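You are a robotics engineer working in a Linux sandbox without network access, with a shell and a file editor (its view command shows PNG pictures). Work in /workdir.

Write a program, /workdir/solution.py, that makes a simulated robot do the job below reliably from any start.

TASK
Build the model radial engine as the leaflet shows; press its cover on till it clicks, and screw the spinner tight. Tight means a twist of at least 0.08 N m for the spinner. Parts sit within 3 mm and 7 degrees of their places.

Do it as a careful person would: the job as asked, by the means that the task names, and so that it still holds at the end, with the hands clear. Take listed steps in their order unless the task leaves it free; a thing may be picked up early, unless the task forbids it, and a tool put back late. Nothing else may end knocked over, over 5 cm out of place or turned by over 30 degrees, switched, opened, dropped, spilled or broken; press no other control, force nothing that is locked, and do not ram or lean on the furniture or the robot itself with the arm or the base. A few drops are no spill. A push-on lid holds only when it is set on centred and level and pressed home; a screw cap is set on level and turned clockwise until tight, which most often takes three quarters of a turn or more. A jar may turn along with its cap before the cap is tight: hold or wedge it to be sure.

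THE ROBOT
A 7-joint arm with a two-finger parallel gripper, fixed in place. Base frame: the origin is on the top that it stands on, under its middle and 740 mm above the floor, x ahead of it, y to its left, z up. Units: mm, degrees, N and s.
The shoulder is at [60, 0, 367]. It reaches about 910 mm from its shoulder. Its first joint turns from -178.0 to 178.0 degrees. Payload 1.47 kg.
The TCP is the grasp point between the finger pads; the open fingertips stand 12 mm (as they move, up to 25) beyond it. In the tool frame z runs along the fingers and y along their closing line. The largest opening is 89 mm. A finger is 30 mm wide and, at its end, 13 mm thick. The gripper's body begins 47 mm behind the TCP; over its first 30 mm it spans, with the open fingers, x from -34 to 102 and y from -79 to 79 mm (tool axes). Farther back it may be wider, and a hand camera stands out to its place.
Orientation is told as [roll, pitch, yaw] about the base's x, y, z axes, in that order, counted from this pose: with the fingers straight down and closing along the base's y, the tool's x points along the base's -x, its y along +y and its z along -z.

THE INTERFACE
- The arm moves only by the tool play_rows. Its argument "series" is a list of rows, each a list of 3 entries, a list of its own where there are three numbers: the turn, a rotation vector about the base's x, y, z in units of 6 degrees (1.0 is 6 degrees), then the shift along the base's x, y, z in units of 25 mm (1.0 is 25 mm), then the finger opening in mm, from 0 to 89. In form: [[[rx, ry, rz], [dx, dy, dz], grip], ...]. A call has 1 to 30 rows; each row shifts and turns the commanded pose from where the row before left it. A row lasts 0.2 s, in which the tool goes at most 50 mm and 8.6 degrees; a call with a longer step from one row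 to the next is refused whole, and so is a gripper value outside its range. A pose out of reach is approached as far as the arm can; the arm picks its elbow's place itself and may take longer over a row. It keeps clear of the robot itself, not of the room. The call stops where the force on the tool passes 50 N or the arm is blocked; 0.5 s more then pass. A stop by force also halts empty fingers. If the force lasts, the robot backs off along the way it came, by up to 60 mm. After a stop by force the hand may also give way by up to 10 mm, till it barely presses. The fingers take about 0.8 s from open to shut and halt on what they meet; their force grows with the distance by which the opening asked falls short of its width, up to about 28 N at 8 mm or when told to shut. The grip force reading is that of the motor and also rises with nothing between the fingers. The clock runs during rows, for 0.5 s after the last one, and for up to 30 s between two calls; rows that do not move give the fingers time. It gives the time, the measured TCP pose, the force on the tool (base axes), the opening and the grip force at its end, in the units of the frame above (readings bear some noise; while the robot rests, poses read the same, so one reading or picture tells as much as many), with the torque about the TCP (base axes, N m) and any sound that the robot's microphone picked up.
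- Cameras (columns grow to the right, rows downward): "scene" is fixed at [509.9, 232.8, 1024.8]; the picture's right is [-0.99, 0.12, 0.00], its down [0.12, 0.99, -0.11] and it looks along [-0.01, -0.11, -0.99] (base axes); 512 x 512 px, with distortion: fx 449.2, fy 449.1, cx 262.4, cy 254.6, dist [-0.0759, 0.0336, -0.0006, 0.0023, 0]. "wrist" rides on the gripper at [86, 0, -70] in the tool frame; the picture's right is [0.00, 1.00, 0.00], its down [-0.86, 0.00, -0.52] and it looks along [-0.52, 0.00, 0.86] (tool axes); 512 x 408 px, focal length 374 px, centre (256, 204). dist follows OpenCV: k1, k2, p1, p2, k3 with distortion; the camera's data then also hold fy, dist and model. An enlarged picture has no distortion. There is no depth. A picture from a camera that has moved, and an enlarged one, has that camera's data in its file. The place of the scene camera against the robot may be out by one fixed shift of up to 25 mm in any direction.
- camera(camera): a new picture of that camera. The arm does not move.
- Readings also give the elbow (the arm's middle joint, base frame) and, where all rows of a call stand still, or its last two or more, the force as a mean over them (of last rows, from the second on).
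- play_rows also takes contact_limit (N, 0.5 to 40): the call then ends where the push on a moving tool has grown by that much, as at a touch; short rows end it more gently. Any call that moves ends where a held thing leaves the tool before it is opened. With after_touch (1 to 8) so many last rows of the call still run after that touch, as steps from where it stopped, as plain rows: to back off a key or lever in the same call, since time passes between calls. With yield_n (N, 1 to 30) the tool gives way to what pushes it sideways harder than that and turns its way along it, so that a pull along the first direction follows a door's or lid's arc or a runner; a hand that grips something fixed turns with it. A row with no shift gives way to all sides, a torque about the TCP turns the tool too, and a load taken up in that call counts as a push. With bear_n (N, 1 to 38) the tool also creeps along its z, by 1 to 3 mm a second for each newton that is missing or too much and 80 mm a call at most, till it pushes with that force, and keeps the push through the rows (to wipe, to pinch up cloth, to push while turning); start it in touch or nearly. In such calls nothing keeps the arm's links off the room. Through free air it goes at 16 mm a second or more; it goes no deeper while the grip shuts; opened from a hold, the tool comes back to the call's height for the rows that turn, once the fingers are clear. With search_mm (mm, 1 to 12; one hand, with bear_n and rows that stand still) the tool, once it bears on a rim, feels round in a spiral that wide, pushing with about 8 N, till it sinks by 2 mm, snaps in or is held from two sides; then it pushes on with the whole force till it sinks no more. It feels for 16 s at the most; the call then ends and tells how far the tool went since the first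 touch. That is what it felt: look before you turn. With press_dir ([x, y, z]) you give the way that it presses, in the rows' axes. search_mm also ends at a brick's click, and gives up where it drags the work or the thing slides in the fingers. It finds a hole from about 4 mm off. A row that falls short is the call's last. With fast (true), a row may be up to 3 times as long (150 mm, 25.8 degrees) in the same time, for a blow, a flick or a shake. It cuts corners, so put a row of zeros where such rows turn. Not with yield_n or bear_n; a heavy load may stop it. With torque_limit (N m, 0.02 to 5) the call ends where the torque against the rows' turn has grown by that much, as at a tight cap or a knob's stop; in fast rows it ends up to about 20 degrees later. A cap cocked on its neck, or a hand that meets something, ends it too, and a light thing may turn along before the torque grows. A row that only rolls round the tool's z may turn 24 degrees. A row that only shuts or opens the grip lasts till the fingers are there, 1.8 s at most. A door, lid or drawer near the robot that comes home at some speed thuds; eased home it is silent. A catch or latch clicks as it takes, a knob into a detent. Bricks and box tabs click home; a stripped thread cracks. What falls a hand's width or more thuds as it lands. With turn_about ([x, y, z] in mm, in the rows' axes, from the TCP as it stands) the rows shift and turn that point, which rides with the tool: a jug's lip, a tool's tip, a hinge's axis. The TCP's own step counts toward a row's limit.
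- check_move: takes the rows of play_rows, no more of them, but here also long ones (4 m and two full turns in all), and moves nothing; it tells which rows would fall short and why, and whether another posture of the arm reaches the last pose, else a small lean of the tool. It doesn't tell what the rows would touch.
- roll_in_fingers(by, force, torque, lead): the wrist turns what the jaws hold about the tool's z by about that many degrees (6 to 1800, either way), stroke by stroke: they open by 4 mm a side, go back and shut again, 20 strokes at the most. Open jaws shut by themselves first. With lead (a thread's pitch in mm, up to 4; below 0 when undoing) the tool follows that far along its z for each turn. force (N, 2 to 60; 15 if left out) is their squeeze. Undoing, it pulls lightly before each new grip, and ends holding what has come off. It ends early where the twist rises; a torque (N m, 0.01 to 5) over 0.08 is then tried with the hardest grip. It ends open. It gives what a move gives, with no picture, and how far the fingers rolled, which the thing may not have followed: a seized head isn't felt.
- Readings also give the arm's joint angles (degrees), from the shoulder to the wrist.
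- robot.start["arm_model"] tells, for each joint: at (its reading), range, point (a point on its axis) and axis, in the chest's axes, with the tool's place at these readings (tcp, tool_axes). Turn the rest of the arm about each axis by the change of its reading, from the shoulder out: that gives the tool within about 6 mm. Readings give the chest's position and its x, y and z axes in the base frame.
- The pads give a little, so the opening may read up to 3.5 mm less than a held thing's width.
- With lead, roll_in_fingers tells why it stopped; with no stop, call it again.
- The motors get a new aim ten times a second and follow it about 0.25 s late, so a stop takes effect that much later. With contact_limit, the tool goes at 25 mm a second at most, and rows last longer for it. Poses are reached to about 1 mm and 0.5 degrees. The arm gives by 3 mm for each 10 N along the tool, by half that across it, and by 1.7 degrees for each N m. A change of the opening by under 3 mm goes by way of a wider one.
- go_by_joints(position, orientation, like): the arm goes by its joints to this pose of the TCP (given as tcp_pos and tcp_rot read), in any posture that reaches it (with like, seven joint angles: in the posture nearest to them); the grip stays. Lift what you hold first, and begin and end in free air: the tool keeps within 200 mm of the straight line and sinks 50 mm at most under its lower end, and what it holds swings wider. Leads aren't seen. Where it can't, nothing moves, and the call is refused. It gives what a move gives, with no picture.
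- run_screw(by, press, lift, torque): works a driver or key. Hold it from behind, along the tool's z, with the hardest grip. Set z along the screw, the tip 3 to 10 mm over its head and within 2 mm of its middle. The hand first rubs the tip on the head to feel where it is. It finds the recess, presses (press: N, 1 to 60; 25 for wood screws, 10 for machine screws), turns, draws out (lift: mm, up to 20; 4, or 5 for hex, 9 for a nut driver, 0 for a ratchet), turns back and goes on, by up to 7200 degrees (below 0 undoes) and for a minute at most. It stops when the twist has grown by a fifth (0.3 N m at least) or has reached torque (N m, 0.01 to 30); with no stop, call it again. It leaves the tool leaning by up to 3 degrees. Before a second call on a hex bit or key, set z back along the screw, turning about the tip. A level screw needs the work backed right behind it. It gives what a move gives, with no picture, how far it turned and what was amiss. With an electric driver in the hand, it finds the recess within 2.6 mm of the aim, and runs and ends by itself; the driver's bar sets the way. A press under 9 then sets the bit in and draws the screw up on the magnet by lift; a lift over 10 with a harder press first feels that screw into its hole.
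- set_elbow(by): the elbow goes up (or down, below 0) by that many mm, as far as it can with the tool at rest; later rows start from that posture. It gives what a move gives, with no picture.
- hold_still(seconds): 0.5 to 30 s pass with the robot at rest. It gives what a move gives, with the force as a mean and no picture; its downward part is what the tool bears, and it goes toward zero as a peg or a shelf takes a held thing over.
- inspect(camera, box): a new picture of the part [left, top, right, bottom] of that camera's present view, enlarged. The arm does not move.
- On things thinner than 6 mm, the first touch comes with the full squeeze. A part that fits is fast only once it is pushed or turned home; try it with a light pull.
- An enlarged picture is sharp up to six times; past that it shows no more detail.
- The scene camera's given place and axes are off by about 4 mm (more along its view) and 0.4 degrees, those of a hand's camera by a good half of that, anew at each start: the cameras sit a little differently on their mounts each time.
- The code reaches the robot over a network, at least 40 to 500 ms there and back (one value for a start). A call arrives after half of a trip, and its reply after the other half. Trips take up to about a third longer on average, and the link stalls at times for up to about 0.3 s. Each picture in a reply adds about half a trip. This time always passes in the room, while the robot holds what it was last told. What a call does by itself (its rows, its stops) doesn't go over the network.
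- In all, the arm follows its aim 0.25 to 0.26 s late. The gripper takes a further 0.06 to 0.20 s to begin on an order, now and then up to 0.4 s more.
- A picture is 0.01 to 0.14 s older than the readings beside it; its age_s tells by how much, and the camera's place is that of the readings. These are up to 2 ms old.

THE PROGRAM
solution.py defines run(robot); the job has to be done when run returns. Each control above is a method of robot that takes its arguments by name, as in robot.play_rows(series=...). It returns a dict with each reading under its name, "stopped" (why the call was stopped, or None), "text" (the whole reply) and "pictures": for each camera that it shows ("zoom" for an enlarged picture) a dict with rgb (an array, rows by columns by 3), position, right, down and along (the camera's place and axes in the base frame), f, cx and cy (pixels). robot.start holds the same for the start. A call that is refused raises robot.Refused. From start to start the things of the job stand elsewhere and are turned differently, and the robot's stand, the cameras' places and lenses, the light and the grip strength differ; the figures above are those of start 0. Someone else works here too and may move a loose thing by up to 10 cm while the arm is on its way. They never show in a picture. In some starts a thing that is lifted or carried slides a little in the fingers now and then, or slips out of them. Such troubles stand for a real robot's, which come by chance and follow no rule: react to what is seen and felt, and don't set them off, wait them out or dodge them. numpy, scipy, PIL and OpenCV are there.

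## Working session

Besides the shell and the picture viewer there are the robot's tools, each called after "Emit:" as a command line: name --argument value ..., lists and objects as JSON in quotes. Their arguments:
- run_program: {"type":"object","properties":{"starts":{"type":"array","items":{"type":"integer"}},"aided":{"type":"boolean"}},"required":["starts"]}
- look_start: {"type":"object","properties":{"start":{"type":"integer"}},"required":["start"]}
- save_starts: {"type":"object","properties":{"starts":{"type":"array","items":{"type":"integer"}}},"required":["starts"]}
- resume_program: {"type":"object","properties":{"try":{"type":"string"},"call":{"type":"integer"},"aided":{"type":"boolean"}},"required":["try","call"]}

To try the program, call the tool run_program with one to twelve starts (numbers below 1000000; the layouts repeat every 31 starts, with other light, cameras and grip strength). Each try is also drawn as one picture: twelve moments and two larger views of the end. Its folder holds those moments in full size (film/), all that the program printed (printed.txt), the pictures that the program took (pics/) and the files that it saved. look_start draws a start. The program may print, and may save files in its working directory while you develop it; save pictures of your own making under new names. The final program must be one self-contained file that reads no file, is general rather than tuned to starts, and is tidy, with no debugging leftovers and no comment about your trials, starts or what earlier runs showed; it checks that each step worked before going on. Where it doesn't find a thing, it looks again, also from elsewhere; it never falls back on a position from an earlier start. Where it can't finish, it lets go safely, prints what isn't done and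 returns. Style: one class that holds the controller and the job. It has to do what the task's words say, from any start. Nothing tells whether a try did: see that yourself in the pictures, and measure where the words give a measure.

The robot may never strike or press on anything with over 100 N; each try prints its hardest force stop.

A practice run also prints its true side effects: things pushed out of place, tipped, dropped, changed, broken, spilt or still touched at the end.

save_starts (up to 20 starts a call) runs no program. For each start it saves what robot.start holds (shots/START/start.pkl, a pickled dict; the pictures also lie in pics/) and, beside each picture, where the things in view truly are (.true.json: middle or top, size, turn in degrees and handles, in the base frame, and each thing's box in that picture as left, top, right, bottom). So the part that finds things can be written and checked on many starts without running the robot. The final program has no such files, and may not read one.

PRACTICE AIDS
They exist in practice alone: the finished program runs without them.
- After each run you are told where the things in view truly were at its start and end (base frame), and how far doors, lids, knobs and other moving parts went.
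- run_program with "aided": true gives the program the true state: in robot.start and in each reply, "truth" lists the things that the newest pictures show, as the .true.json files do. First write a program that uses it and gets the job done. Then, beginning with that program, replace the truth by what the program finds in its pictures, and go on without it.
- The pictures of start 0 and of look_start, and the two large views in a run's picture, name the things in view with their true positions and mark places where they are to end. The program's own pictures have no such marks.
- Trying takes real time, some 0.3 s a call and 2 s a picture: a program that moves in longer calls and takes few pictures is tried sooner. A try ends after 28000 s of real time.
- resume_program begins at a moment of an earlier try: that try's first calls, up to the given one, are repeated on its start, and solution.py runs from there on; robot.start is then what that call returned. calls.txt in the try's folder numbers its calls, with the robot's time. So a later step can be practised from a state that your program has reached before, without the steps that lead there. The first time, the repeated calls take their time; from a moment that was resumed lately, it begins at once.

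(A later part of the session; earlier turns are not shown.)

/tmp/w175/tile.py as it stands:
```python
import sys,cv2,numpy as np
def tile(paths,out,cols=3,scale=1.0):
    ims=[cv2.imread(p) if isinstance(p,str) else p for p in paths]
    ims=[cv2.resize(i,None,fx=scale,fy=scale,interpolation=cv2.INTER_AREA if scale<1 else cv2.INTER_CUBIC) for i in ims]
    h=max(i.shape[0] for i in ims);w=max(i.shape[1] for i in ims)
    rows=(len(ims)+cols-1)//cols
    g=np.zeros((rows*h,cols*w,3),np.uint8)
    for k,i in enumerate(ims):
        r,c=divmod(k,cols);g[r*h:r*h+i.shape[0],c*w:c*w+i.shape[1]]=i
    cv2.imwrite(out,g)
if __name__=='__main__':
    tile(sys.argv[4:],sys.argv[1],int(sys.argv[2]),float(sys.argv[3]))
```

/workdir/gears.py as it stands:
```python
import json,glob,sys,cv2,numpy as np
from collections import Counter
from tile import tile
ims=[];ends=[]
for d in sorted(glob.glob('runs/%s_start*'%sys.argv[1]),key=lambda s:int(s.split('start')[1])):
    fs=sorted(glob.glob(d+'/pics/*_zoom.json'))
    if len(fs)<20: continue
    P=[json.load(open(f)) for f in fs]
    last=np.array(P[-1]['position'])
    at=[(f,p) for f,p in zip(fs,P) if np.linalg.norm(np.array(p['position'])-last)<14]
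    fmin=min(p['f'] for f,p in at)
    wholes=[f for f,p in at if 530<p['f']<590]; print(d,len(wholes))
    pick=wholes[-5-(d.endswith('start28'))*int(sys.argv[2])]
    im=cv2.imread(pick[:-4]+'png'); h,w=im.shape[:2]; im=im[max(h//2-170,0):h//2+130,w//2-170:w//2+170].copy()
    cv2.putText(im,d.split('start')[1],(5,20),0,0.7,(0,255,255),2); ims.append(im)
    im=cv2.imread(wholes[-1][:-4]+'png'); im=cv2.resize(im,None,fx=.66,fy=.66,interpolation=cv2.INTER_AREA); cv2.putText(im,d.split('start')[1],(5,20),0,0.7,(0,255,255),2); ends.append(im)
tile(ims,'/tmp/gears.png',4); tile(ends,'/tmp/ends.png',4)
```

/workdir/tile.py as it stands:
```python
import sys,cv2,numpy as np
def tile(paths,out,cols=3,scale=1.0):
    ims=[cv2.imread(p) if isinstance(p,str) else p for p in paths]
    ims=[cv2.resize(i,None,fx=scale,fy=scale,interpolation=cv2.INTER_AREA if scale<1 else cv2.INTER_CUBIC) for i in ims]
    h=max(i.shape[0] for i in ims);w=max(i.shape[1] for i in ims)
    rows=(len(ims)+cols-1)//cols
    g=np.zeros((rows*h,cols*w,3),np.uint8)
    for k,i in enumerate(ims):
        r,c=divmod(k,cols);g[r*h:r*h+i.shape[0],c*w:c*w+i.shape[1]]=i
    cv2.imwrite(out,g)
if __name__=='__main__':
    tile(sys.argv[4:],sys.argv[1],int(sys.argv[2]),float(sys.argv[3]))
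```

Emit:
run_program --starts '[279,281,282,284,285,287,289,291,293,295,297,298]'

```text
start 279: the program ran to its end; ended at 1186 s after 686 calls; force stops 0; side effects: none; picture: runs/052_start279/film.png
truly, at the start (base frame, mm): exhaust ring middle [774.0, -77.0, 16.0], turned 169.0 degrees; finned cylinder middle [486.0, 175.0, 21.0], turned 170.0 degrees; finned cylinder middle [243.0, -38.0, 21.0], turned 33.0 degrees; finned cylinder middle [454.0, 235.0, 11.0], turned 164.0 degrees; finned cylinder middle [354.0, 166.0, 21.0], turned 123.0 degrees; finned cylinder middle [365.0, 10.0, 21.0], turned -29.0 degrees; finned cylinder middle [330.0, 72.0, 21.0], turned 167.0 degrees; finned cylinder middle [274.0, 170.0, 21.0], turned 166.0 degrees; ignition ring middle [594.0, 207.0, 16.0], turned -167.0 degrees; large gear middle [653.0, -113.0, 15.0], turned -135.0 degrees; small gear middle [407.0, 184.0, 15.0], turned 51.0 degrees; small gear middle [437.0, 132.0, 15.0], turned 147.0 degrees; small gear middle [673.0, -68.0, 15.0], turned -165.0 degrees; gear housing middle [683.0, 111.0, 22.0], turned 90.0 degrees; propeller middle [330.0, -87.0, 16.0], turned 180.0 degrees; hub plate middle [526.0, -65.0, 19.0], turned 180.0 degrees
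truly, at the end (base frame, mm): exhaust ring middle [520.0, 70.0, 32.0], turned -180.0 degrees; finned cylinder middle [470.0, 81.0, 56.0], turned 167.0 degrees; finned cylinder middle [542.0, 115.0, 56.0], turned 64.0 degrees; finned cylinder middle [480.0, 38.0, 56.0], turned -141.0 degrees; finned cylinder middle [569.0, 81.0, 56.0], turned 13.0 degrees; finned cylinder middle [559.0, 38.0, 56.0], turned -39.0 degrees; finned cylinder middle [497.0, 115.0, 56.0], turned 116.0 degrees; finned cylinder middle [520.0, 19.0, 56.0], turned -90.0 degrees; ignition ring middle [520.0, 69.0, 75.0], turned 180.0 degrees; gear housing middle [520.0, 70.0, 88.0], turned 116.0 degrees; propeller middle [520.0, 70.0, 105.0], turned 180.0 degrees; hub plate middle [519.0, 70.0, 112.0], turned -141.0 degrees; crankcase cover middle [519.0, 70.0, 77.0], turned 61.0 degrees; spinner middle [519.0, 70.0, 128.0], turned -128.0 degrees; crankcase middle [519.0, 70.0, 68.0], turned -180.0 degrees; engine kit board middle [520.0, 45.0, 9.0], turned -180.0 degrees
the exhaust ring is not where it was; trying again
The engine is built, its cover has clicked and its spinner is tight.

start 281: the program ran to its end; ended at 1984 s after 898 calls; force stops 0; side effects: none; picture: runs/052_start281/film.png
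truly, at the start (base frame, mm): exhaust ring middle [692.0, -53.0, 16.0], turned 180.0 degrees; finned cylinder middle [379.0, 3.0, 21.0], turned -67.0 degrees; finned cylinder middle [179.0, 26.0, 21.0], turned 100.0 degrees; finned cylinder middle [356.0, 126.0, 21.0], turned -55.0 degrees; finned cylinder middle [509.0, 188.0, 21.0], turned -65.0 degrees; finned cylinder middle [159.0, 122.0, 17.0], turned 163.0 degrees; finned cylinder middle [307.0, 223.0, 11.0], turned 19.0 degrees; finned cylinder middle [462.0, -146.0, 11.0], turned 8.0 degrees; ignition ring middle [794.0, 65.0, 12.0], turned -80.0 degrees; large gear middle [393.0, 188.0, 15.0], turned 86.0 degrees; small gear middle [670.0, 187.0, 15.0], turned 55.0 degrees; small gear middle [807.0, -27.0, 5.0], turned 170.0 degrees; small gear middle [620.0, 168.0, 15.0], turned -7.0 degrees; gear housing middle [761.0, 196.0, 19.0], turned -38.0 degrees; propeller middle [280.0, -87.0, 16.0], turned 180.0 degrees; hub plate middle [476.0, -65.0, 19.0], turned 180.0 degrees
truly, at the end (base frame, mm): exhaust ring middle [470.0, 69.0, 32.0], turned -179.0 degrees; finned cylinder middle [430.0, 39.0, 56.0], turned -141.0 degrees; finned cylinder middle [448.0, 116.0, 56.0], turned 116.0 degrees; finned cylinder middle [470.0, 19.0, 56.0], turned -90.0 degrees; finned cylinder middle [421.0, 82.0, 56.0], turned 167.0 degrees; finned cylinder middle [492.0, 116.0, 56.0], turned 64.0 degrees; finned cylinder middle [519.0, 81.0, 56.0], turned 13.0 degrees; finned cylinder middle [509.0, 38.0, 56.0], turned -38.0 degrees; ignition ring middle [470.0, 70.0, 75.0], turned 0.0 degrees; gear housing middle [469.0, 70.0, 88.0], turned -35.0 degrees; propeller middle [470.0, 70.0, 105.0], turned 179.0 degrees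; hub plate middle [470.0, 70.0, 112.0], turned -140.0 degrees; crankcase cover middle [470.0, 70.0, 77.0], turned -180.0 degrees; spinner middle [470.0, 70.0, 128.0], turned 31.0 degrees; crankcase middle [470.0, 70.0, 68.0], turned -180.0 degrees; engine kit board middle [470.0, 45.0, 9.0], turned 180.0 degrees
the cylinder does not sit in its place; trying again
the ignition ring has slid in the fingers; trying again
the large gear does not sit in its place; trying again
the arm was stopped (stopped in row 9: the held thing left the tool; the commanded pose is now the measured one); trying again
The engine is built, its cover has clicked and its spinner is tight.

start 282: the program ran to its end; ended at 1428 s after 675 calls; force stops 0; side effects: none; picture: runs/052_start282/film.png
truly, at the start (base frame, mm): exhaust ring middle [692.0, -53.0, 16.0], turned -180.0 degrees; finned cylinder middle [574.0, 197.0, 21.0], turned -122.0 degrees; finned cylinder middle [565.0, 69.0, 21.0], turned 71.0 degrees; finned cylinder middle [498.0, 178.0, 21.0], turned -82.0 degrees; finned cylinder middle [247.0, 136.0, 21.0], turned 17.0 degrees; finned cylinder middle [389.0, -94.0, 21.0], turned -11.0 degrees; finned cylinder middle [163.0, 82.0, 19.0], turned -33.0 degrees; finned cylinder middle [256.0, 223.0, 17.0], turned -78.0 degrees; ignition ring middle [702.0, 67.0, 16.0], turned -180.0 degrees; large gear middle [330.0, 54.0, 15.0], turned -40.0 degrees; small gear middle [600.0, 148.0, 15.0], turned -92.0 degrees; small gear middle [293.0, 18.0, 15.0], turned -12.0 degrees; small gear middle [674.0, 222.0, 5.0], turned -129.0 degrees; gear housing middle [753.0, 159.0, 22.0], turned 140.0 degrees; propeller middle [275.0, -41.0, 16.0],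 turned 178.0 degrees; hub plate middle [476.0, -65.0, 19.0], turned -180.0 degrees
truly, at the end (base frame, mm): exhaust ring middle [470.0, 71.0, 32.0], turned 180.0 degrees; finned cylinder middle [448.0, 116.0, 56.0], turned 116.0 degrees; finned cylinder middle [430.0, 39.0, 56.0], turned -142.0 degrees; finned cylinder middle [421.0, 82.0, 56.0], turned 167.0 degrees; finned cylinder middle [510.0, 38.0, 56.0], turned -39.0 degrees; finned cylinder middle [520.0, 81.0, 56.0], turned 13.0 degrees; finned cylinder middle [493.0, 116.0, 56.0], turned 64.0 degrees; finned cylinder middle [470.0, 19.0, 56.0], turned -90.0 degrees; ignition ring middle [471.0, 70.0, 75.0], turned -180.0 degrees; gear housing middle [471.0, 70.0, 88.0], turned 140.0 degrees; propeller middle [470.0, 71.0, 105.0], turned 180.0 degrees; hub plate middle [470.0, 70.0, 112.0], turned -141.0 degrees; crankcase cover middle [470.0, 70.0, 77.0], turned 180.0 degrees; spinner middle [470.0, 70.0, 128.0], turned 121.0 degrees; crankcase middle [470.0, 70.0, 68.0], turned 180.0 degrees; engine kit board middle [470.0, 45.0, 9.0], turned 180.0 degrees
The engine is built, its cover has clicked and its spinner is tight.

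start 284: the program ran to its end; ended at 1409 s after 728 calls; force stops 0; side effects: none; picture: runs/052_start284/film.png
truly, at the start (base frame, mm): exhaust ring middle [729.0, -19.0, 16.0], turned -4.0 degrees; finned cylinder middle [476.0, -38.0, 21.0], turned 90.0 degrees; finned cylinder middle [564.0, 279.0, 11.0], turned -172.0 degrees; finned cylinder middle [413.0, 73.0, 21.0], turned 92.0 degrees; finned cylinder middle [290.0, 26.0, 21.0], turned 102.0 degrees; finned cylinder middle [428.0, 281.0, 11.0], turned -146.0 degrees; finned cylinder middle [330.0, 280.0, 11.0], turned 27.0 degrees; finned cylinder middle [306.0, 108.0, 21.0], turned 12.0 degrees; ignition ring middle [815.0, 112.0, 16.0], turned 8.0 degrees; large gear middle [793.0, 211.0, 15.0], turned -107.0 degrees; small gear middle [639.0, 61.0, 15.0], turned 144.0 degrees; small gear middle [651.0, 251.0, 15.0], turned 168.0 degrees; small gear middle [434.0, 197.0, 15.0], turned 63.0 degrees; gear housing middle [711.0, 248.0, 22.0], turned 176.0 degrees; propeller middle [247.0, -43.0, 16.0], turned 88.0 degrees; hub plate middle [526.0, -15.0, 19.0], turned 180.0 degrees
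truly, at the end (base frame, mm): exhaust ring middle [521.0, 119.0, 32.0], turned 1.0 degrees; finned cylinder middle [481.0, 88.0, 56.0], turned -142.0 degrees; finned cylinder middle [520.0, 69.0, 56.0], turned -90.0 degrees; finned cylinder middle [498.0, 165.0, 56.0], turned 116.0 degrees; finned cylinder middle [560.0, 88.0, 56.0], turned -39.0 degrees; finned cylinder middle [471.0, 131.0, 56.0], turned 167.0 degrees; finned cylinder middle [570.0, 131.0, 56.0], turned 13.0 degrees; finned cylinder middle [543.0, 165.0, 56.0], turned 64.0 degrees; ignition ring middle [521.0, 120.0, 75.0], turned 0.0 degrees; gear housing middle [520.0, 120.0, 88.0], turned 175.0 degrees; propeller middle [520.0, 120.0, 105.0], turned 180.0 degrees; hub plate middle [521.0, 120.0, 112.0], turned -144.0 degrees; crankcase cover middle [520.0, 120.0, 77.0], turned -180.0 degrees; spinner middle [520.0, 120.0, 128.0], turned -21.0 degrees; crankcase middle [520.0, 120.0, 68.0], turned 180.0 degrees; engine kit board middle [520.0, 95.0, 9.0], turned 180.0 degrees
the cylinder is not where it was; trying again
The engine is built, its cover has clicked and its spinner is tight.

start 285: the program ran to its end; ended at 1509 s after 789 calls; force stops 0; side effects: none; picture: runs/052_start285/film.png
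truly, at the start (base frame, mm): exhaust ring middle [642.0, 97.0, 16.0], turned -180.0 degrees; finned cylinder middle [204.0, 115.0, 21.0], turned -42.0 degrees; finned cylinder middle [476.0, 348.0, 21.0], turned 69.0 degrees; finned cylinder middle [390.0, 50.0, 21.0], turned -90.0 degrees; finned cylinder middle [122.0, 318.0, 21.0], turned 126.0 degrees; finned cylinder middle [183.0, 264.0, 21.0], turned -116.0 degrees; finned cylinder middle [192.0, 384.0, 11.0], turned -39.0 degrees; finned cylinder middle [345.0, 116.0, 21.0], turned -10.0 degrees; ignition ring middle [722.0, 277.0, 16.0], turned -90.0 degrees; large gear middle [524.0, 387.0, 5.0], turned -51.0 degrees; small gear middle [277.0, 198.0, 15.0], turned 86.0 degrees; small gear middle [312.0, 157.0, 15.0], turned 160.0 degrees; small gear middle [565.0, 276.0, 15.0], turned 156.0 degrees; gear housing middle [602.0, 344.0, 22.0], turned 101.0 degrees; propeller middle [230.0, 63.0, 16.0], turned -180.0 degrees; hub plate middle [426.0, 85.0, 19.0], turned -180.0 degrees
truly, at the end (base frame, mm): exhaust ring middle [420.0, 221.0, 32.0], turned 180.0 degrees; finned cylinder middle [460.0, 189.0, 56.0], turned -39.0 degrees; finned cylinder middle [470.0, 232.0, 56.0], turned 13.0 degrees; finned cylinder middle [398.0, 266.0, 56.0], turned 116.0 degrees; finned cylinder middle [443.0, 266.0, 56.0], turned 64.0 degrees; finned cylinder middle [371.0, 232.0, 56.0], turned 167.0 degrees; finned cylinder middle [381.0, 189.0, 56.0], turned -141.0 degrees; finned cylinder middle [420.0, 170.0, 56.0], turned -90.0 degrees; ignition ring middle [420.0, 220.0, 75.0], turned 0.0 degrees; gear housing middle [421.0, 220.0, 88.0], turned 97.0 degrees; propeller middle [420.0, 221.0, 105.0], turned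 178.0 degrees; hub plate middle [421.0, 220.0, 112.0], turned 166.0 degrees; crankcase cover middle [420.0, 220.0, 77.0], turned -180.0 degrees; spinner middle [420.0, 220.0, 128.0], turned -33.0 degrees; crankcase middle [420.0, 220.0, 68.0], turned 180.0 degrees; engine kit board middle [420.0, 195.0, 9.0], turned 180.0 degrees
the fingers missed the cylinder; trying again
The engine is built, its cover has clicked and its spinner is tight.

start 287: the program ran to its end; ended at 1323 s after 779 calls; force stops 0; side effects: none; picture: runs/052_start287/film.png
truly, at the start (base frame, mm): exhaust ring middle [727.0, 27.0, 16.0], turned 6.0 degrees; finned cylinder middle [290.0, 304.0, 21.0], turned -102.0 degrees; finned cylinder middle [569.0, 111.0, 21.0], turned -3.0 degrees; finned cylinder middle [353.0, 74.0, 21.0], turned -79.0 degrees; finned cylinder middle [418.0, 64.0, 21.0], turned 148.0 degrees; finned cylinder middle [252.0, 140.0, 21.0], turned -176.0 degrees; finned cylinder middle [196.0, 90.0, 21.0], turned -95.0 degrees; finned cylinder middle [264.0, 69.0, 21.0], turned -42.0 degrees; ignition ring middle [755.0, 178.0, 16.0], turned 44.0 degrees; large gear middle [730.0, 336.0, 5.0], turned 41.0 degrees; small gear middle [593.0, 204.0, 15.0], turned 102.0 degrees; small gear middle [612.0, 303.0, 15.0], turned 153.0 degrees; small gear middle [379.0, 324.0, 5.0], turned 148.0 degrees; gear housing middle [486.0, 298.0, 22.0], turned -134.0 degrees; propeller middle [280.0, 13.0, 16.0], turned -180.0 degrees; hub plate middle [476.0, 35.0, 19.0], turned -180.0 degrees
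truly, at the end (base frame, mm): exhaust ring middle [470.0, 169.0, 32.0], turned 0.0 degrees; finned cylinder middle [431.0, 139.0, 56.0], turned -142.0 degrees; finned cylinder middle [520.0, 181.0, 56.0], turned 13.0 degrees; finned cylinder middle [470.0, 119.0, 56.0], turned -90.0 degrees; finned cylinder middle [421.0, 181.0, 56.0], turned 167.0 degrees; finned cylinder middle [448.0, 216.0, 56.0], turned 116.0 degrees; finned cylinder middle [510.0, 138.0, 56.0], turned -39.0 degrees; finned cylinder middle [492.0, 216.0, 56.0], turned 64.0 degrees; ignition ring middle [470.0, 170.0, 75.0], turned -1.0 degrees; gear housing middle [470.0, 171.0, 88.0], turned -154.0 degrees; propeller middle [470.0, 171.0, 105.0], turned -180.0 degrees; hub plate middle [470.0, 170.0, 112.0], turned 150.0 degrees; crankcase cover middle [470.0, 170.0, 77.0], turned 60.0 degrees; spinner middle [470.0, 170.0, 128.0], turned 81.0 degrees; crankcase middle [470.0, 170.0, 68.0], turned 180.0 degrees; engine kit board middle [470.0, 145.0, 9.0], turned 180.0 degrees
the arm was stopped (stopped in row 7: the held thing left the tool; the commanded pose is now the measured one); trying again
The engine is built, its cover has clicked and its spinner is tight.

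start 289: the program ran to its end; ended at 1291 s after 719 calls; force stops 0; side effects: none; picture: runs/052_start289/film.png
truly, at the start (base frame, mm): exhaust ring middle [757.0, -23.0, 13.0], turned -93.0 degrees; finned cylinder middle [402.0, 256.0, 21.0], turned 16.0 degrees; finned cylinder middle [183.0, 256.0, 21.0], turned 147.0 degrees; finned cylinder middle [426.0, 9.0, 21.0], turned -112.0 degrees; finned cylinder middle [630.0, 44.0, 21.0], turned -114.0 degrees; finned cylinder middle [289.0, 96.0, 21.0], turned -157.0 degrees; finned cylinder middle [474.0, 284.0, 21.0], turned 31.0 degrees; finned cylinder middle [324.0, 8.0, 21.0], turned 16.0 degrees; ignition ring middle [795.0, 166.0, 13.0], turned -166.0 degrees; large gear middle [399.0, 313.0, 10.0], turned -22.0 degrees; small gear middle [452.0, 338.0, 5.0], turned -46.0 degrees; small gear middle [490.0, 89.0, 15.0], turned -95.0 degrees; small gear middle [351.0, 59.0, 15.0], turned -25.0 degrees; gear housing middle [639.0, 319.0, 18.0], turned -67.0 degrees; propeller middle [174.0, 68.0, 16.0], turned 89.0 degrees; hub plate middle [476.0, 35.0, 19.0], turned 180.0 degrees
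truly, at the end (base frame, mm): exhaust ring middle [471.0, 171.0, 32.0], turned 0.0 degrees; finned cylinder middle [448.0, 215.0, 56.0], turned 116.0 degrees; finned cylinder middle [471.0, 119.0, 56.0], turned -90.0 degrees; finned cylinder middle [421.0, 181.0, 56.0], turned 167.0 degrees; finned cylinder middle [431.0, 138.0, 56.0], turned -141.0 degrees; finned cylinder middle [511.0, 138.0, 56.0], turned -39.0 degrees; finned cylinder middle [520.0, 181.0, 56.0], turned 13.0 degrees; finned cylinder middle [493.0, 215.0, 56.0], turned 64.0 degrees; ignition ring middle [470.0, 170.0, 75.0], turned -180.0 degrees; gear housing middle [471.0, 170.0, 88.0], turned -99.0 degrees; propeller middle [471.0, 169.0, 105.0], turned 0.0 degrees; hub plate middle [471.0, 170.0, 112.0], turned 152.0 degrees; crankcase cover middle [471.0, 170.0, 77.0], turned -180.0 degrees; spinner middle [471.0, 170.0, 128.0], turned 77.0 degrees; crankcase middle [471.0, 170.0, 68.0], turned 180.0 degrees; engine kit board middle [470.0, 145.0, 9.0], turned 180.0 degrees
The engine is built, its cover has clicked and its spinner is tight.

start 291: the program ran to its end; ended at 1513 s after 810 calls; force stops 0; side effects: none; picture: runs/052_start291/film.png
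truly, at the start (base frame, mm): exhaust ring middle [812.0, -124.0, 12.0], turned -111.0 degrees; finned cylinder middle [414.0, -9.0, 21.0], turned -173.0 degrees; finned cylinder middle [422.0, 70.0, 21.0], turned -64.0 degrees; finned cylinder middle [421.0, 225.0, 11.0], turned -20.0 degrees; finned cylinder middle [537.0, 204.0, 21.0], turned 149.0 degrees; finned cylinder middle [360.0, 154.0, 21.0], turned -31.0 degrees; finned cylinder middle [400.0, -97.0, 21.0], turned -139.0 degrees; ignition ring middle [830.0, 56.0, 15.0], turned 12.0 degrees; large gear middle [507.0, -123.0, 10.0], turned -82.0 degrees; small gear middle [834.0, 179.0, 7.0], turned -89.0 degrees; small gear middle [726.0, 48.0, 15.0], turned -18.0 degrees; gear housing middle [748.0, 154.0, 22.0], turned -77.0 degrees; propeller middle [280.0, -116.0, 15.0], turned -92.0 degrees; hub plate middle [526.0, -65.0, 19.0], turned -180.0 degrees; crankcase cover middle [608.0, -67.0, 21.0], turned -180.0 degrees; spinner middle [339.0, -6.0, 24.0], turned 100.0 degrees
truly, at the end (base frame, mm): exhaust ring middle [520.0, 70.0, 32.0], turned -1.0 degrees; finned cylinder middle [480.0, 39.0, 56.0], turned -142.0 degrees; finned cylinder middle [560.0, 38.0, 56.0], turned -39.0 degrees; finned cylinder middle [570.0, 81.0, 56.0], turned 12.0 degrees; finned cylinder middle [471.0, 81.0, 56.0], turned 167.0 degrees; finned cylinder middle [543.0, 115.0, 56.0], turned 64.0 degrees; finned cylinder middle [498.0, 116.0, 56.0], turned 115.0 degrees; finned cylinder middle [520.0, 19.0, 56.0], turned -90.0 degrees; ignition ring middle [520.0, 70.0, 75.0], turned -1.0 degrees; gear housing middle [520.0, 70.0, 88.0], turned -77.0 degrees; propeller middle [520.0, 70.0, 105.0], turned -1.0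 degrees; hub plate middle [520.0, 70.0, 112.0], turned 149.0 degrees; crankcase cover middle [520.0, 70.0, 77.0], turned 179.0 degrees; spinner middle [520.0, 70.0, 128.0], turned 127.0 degrees; crankcase middle [520.0, 70.0, 68.0], turned 180.0 degrees; engine kit board middle [520.0, 45.0, 9.0], turned 180.0 degrees
the fingers met something at the large gear; trying again
The engine is built, its cover has clicked and its spinner is tight.

start 293: the program ran to its end; ended at 1516 s after 777 calls; force stops 0; side effects: none; picture: runs/052_start293/film.png
truly, at the start (base frame, mm): exhaust ring middle [742.0, -53.0, 16.0], turned 180.0 degrees; finned cylinder middle [388.0, -41.0, 21.0], turned -10.0 degrees; finned cylinder middle [269.0, 199.0, 21.0], turned 9.0 degrees; finned cylinder middle [354.0, 113.0, 21.0], turned 117.0 degrees; finned cylinder middle [559.0, -19.0, 21.0], turned -170.0 degrees; finned cylinder middle [471.0, 219.0, 17.0], turned -69.0 degrees; ignition ring middle [711.0, 61.0, 16.0], turned -19.0 degrees; large gear middle [708.0, 237.0, 5.0], turned -30.0 degrees; small gear middle [614.0, 218.0, 5.0], turned 122.0 degrees; small gear middle [572.0, 148.0, 15.0], turned -3.0 degrees; small gear middle [428.0, 216.0, 5.0], turned 132.0 degrees; gear housing middle [720.0, 163.0, 22.0], turned 180.0 degrees; propeller middle [330.0, -87.0, 16.0], turned 180.0 degrees; hub plate middle [526.0, -65.0, 19.0], turned 180.0 degrees; crankcase cover middle [604.0, -95.0, 21.0], turned -170.0 degrees; spinner middle [364.0, 188.0, 24.0], turned 93.0 degrees
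truly, at the end (base frame, mm): exhaust ring middle [519.0, 70.0, 32.0], turned -179.0 degrees; finned cylinder middle [520.0, 19.0, 56.0], turned -90.0 degrees; finned cylinder middle [542.0, 115.0, 56.0], turned 64.0 degrees; finned cylinder middle [569.0, 81.0, 56.0], turned 13.0 degrees; finned cylinder middle [560.0, 38.0, 56.0], turned -39.0 degrees; finned cylinder middle [470.0, 82.0, 56.0], turned 167.0 degrees; finned cylinder middle [498.0, 115.0, 56.0], turned 116.0 degrees; finned cylinder middle [480.0, 38.0, 56.0], turned -142.0 degrees; ignition ring middle [519.0, 69.0, 75.0], turned 0.0 degrees; gear housing middle [520.0, 69.0, 88.0], turned 179.0 degrees; propeller middle [520.0, 69.0, 105.0], turned 180.0 degrees; hub plate middle [519.0, 69.0, 112.0], turned -136.0 degrees; crankcase cover middle [520.0, 70.0, 77.0], turned 180.0 degrees; spinner middle [520.0, 70.0, 128.0], turned 88.0 degrees; crankcase middle [520.0, 70.0, 68.0], turned 180.0 degrees; engine kit board middle [520.0, 45.0, 9.0], turned -180.0 degrees
the cylinder does not go in; trying again
The engine is built, its cover has clicked and its spinner is tight.

start 295: the program ran to its end; ended at 1238 s after 694 calls; force stops 0; side effects: none; picture: runs/052_start295/film.png
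truly, at the start (base frame, mm): exhaust ring middle [784.0, -1.0, 14.0], turned 2.0 degrees; finned cylinder middle [435.0, 269.0, 17.0], turned 111.0 degrees; finned cylinder middle [279.0, 90.0, 21.0], turned -178.0 degrees; finned cylinder middle [581.0, 104.0, 21.0], turned 126.0 degrees; finned cylinder middle [297.0, 165.0, 21.0], turned 145.0 degrees; finned cylinder middle [228.0, 222.0, 21.0], turned -32.0 degrees; finned cylinder middle [155.0, 189.0, 11.0], turned 99.0 degrees; finned cylinder middle [254.0, 275.0, 11.0], turned -167.0 degrees; ignition ring middle [787.0, 126.0, 14.0], turned -155.0 degrees; large gear middle [722.0, -130.0, 5.0], turned -20.0 degrees; small gear middle [767.0, 211.0, 15.0], turned 100.0 degrees; small gear middle [691.0, 273.0, 5.0], turned 171.0 degrees; small gear middle [370.0, 174.0, 15.0], turned 80.0 degrees; gear housing middle [670.0, 213.0, 22.0], turned 180.0 degrees; propeller middle [280.0, -37.0, 16.0], turned 180.0 degrees; hub plate middle [476.0, -15.0, 19.0], turned 180.0 degrees
truly, at the end (base frame, mm): exhaust ring middle [470.0, 119.0, 32.0], turned 0.0 degrees; finned cylinder middle [430.0, 89.0, 56.0], turned -141.0 degrees; finned cylinder middle [509.0, 88.0, 56.0], turned -39.0 degrees; finned cylinder middle [448.0, 166.0, 56.0], turned 116.0 degrees; finned cylinder middle [421.0, 132.0, 56.0], turned 167.0 degrees; finned cylinder middle [470.0, 69.0, 56.0], turned -90.0 degrees; finned cylinder middle [492.0, 165.0, 56.0], turned 64.0 degrees; finned cylinder middle [519.0, 132.0, 56.0], turned 13.0 degrees; ignition ring middle [470.0, 120.0, 75.0], turned -180.0 degrees; gear housing middle [470.0, 120.0, 88.0], turned -167.0 degrees; propeller middle [470.0, 120.0, 105.0], turned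 180.0 degrees; hub plate middle [470.0, 120.0, 112.0], turned -133.0 degrees; crankcase cover middle [470.0, 120.0, 77.0], turned -180.0 degrees; spinner middle [470.0, 120.0, 128.0], turned 34.0 degrees; crankcase middle [470.0, 120.0, 68.0], turned 180.0 degrees; engine kit board middle [470.0, 95.0, 9.0], turned 180.0 degrees
The engine is built, its cover has clicked and its spinner is tight.

start 297: the simulator could not run this start; take another

start 298: the program ran to its end; ended at 1519 s after 781 calls; force stops 0; side effects: none; picture: runs/052_start298/film.png
truly, at the start (base frame, mm): exhaust ring middle [735.0, 13.0, 16.0], turned 1.0 degrees; finned cylinder middle [473.0, 295.0, 21.0], turned -76.0 degrees; finned cylinder middle [374.0, 192.0, 21.0], turned -65.0 degrees; finned cylinder middle [609.0, 204.0, 21.0], turned 113.0 degrees; finned cylinder middle [222.0, 96.0, 21.0], turned -138.0 degrees; finned cylinder middle [294.0, 236.0, 21.0], turned -112.0 degrees; finned cylinder middle [377.0, 329.0, 11.0], turned -20.0 degrees; ignition ring middle [728.0, 208.0, 16.0], turned 153.0 degrees; large gear middle [536.0, 261.0, 15.0], turned -29.0 degrees; small gear middle [851.0, -14.0, 5.0], turned -122.0 degrees; small gear middle [508.0, 83.0, 15.0], turned 28.0 degrees; small gear middle [427.0, 158.0, 15.0], turned -50.0 degrees; gear housing middle [744.0, 318.0, 18.0], turned 76.0 degrees; propeller middle [330.0, 13.0, 16.0], turned 180.0 degrees; hub plate middle [526.0, 35.0, 19.0], turned 180.0 degrees; crankcase cover middle [608.0, 33.0, 21.0], turned 180.0 degrees
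truly, at the end (base frame, mm): exhaust ring middle [520.0, 170.0, 32.0], turned -1.0 degrees; finned cylinder middle [520.0, 119.0, 56.0], turned -90.0 degrees; finned cylinder middle [480.0, 138.0, 56.0], turned -141.0 degrees; finned cylinder middle [497.0, 215.0, 56.0], turned 116.0 degrees; finned cylinder middle [569.0, 181.0, 56.0], turned 13.0 degrees; finned cylinder middle [542.0, 215.0, 56.0], turned 64.0 degrees; finned cylinder middle [559.0, 138.0, 56.0], turned -39.0 degrees; finned cylinder middle [470.0, 180.0, 56.0], turned 167.0 degrees; ignition ring middle [520.0, 170.0, 75.0], turned -179.0 degrees; gear housing middle [519.0, 170.0, 88.0], turned 67.0 degrees; propeller middle [519.0, 169.0, 105.0], turned -179.0 degrees; hub plate middle [519.0, 170.0, 112.0], turned 105.0 degrees; crankcase cover middle [519.0, 169.0, 77.0], turned 180.0 degrees; spinner middle [519.0, 169.0, 128.0], turned -152.0 degrees; crankcase middle [519.0, 169.0, 68.0], turned -180.0 degrees; engine kit board middle [520.0, 145.0, 9.0], turned -180.0 degrees
the fingers missed the small gear; trying again
The engine is built, its cover has clicked and its spinner is tight.
```

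```bash
cd /workdir && python3 gears.py 052 0; cmp solution.py runs/052_start298/solution.py && echo same
```

```text
runs/052_start279 19
runs/052_start281 22
runs/052_start282 19
runs/052_start284 20
runs/052_start285 20
runs/052_start287 20
runs/052_start289 19
runs/052_start291 19
runs/052_start293 19
runs/052_start295 19
runs/052_start298 19
same
```

View /tmp/gears.png

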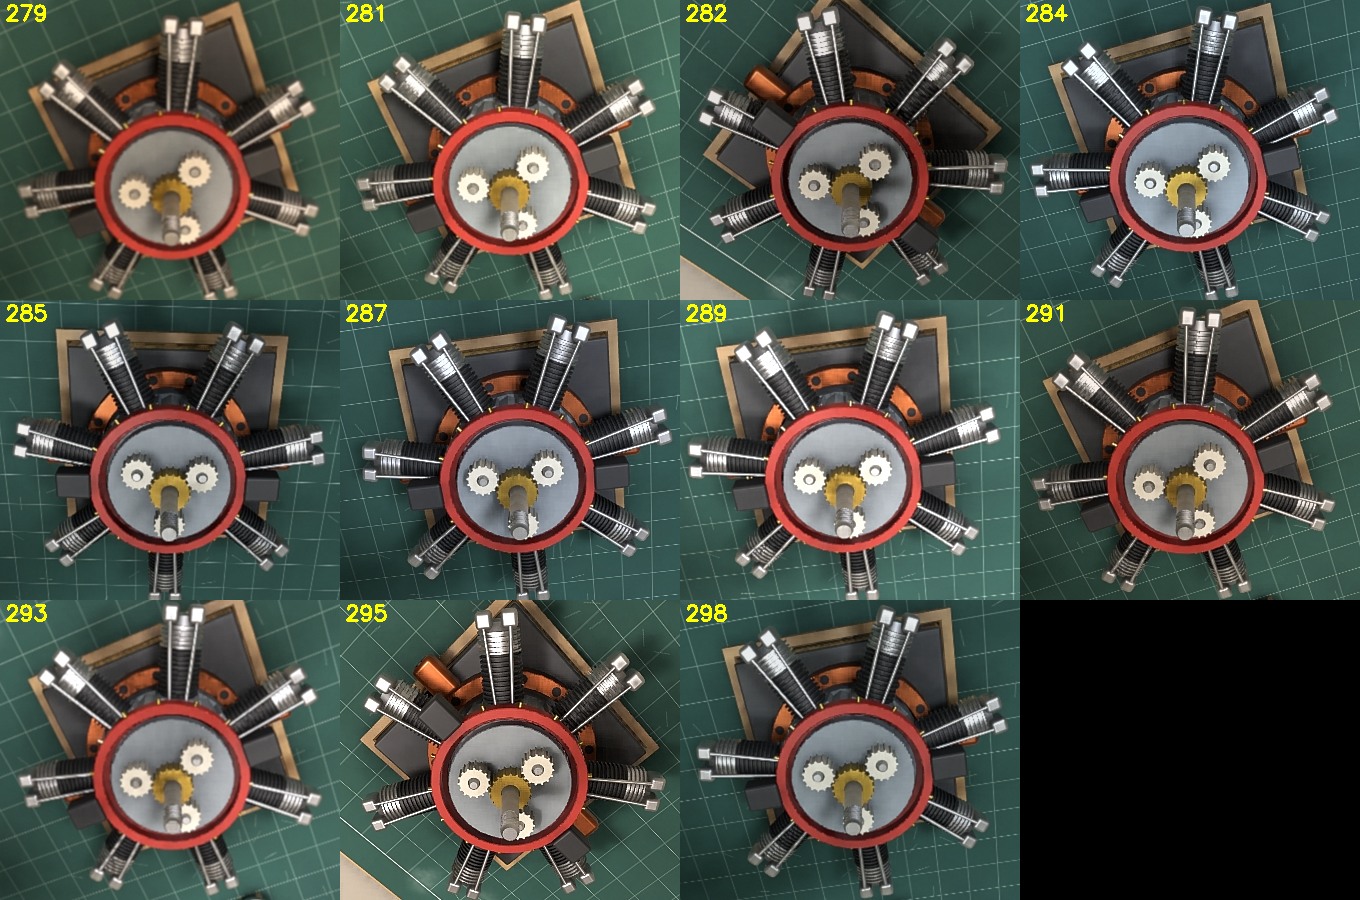

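View /tmp/ends.png

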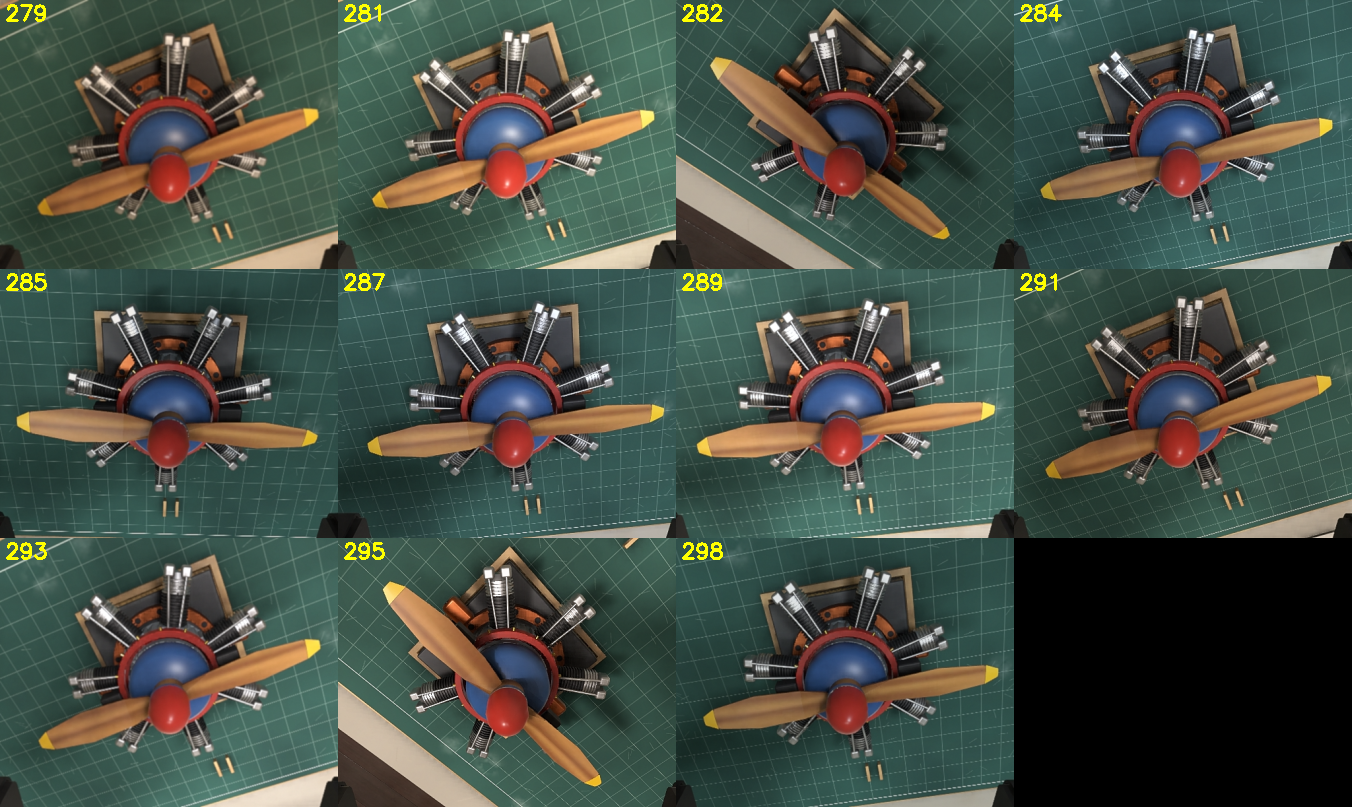

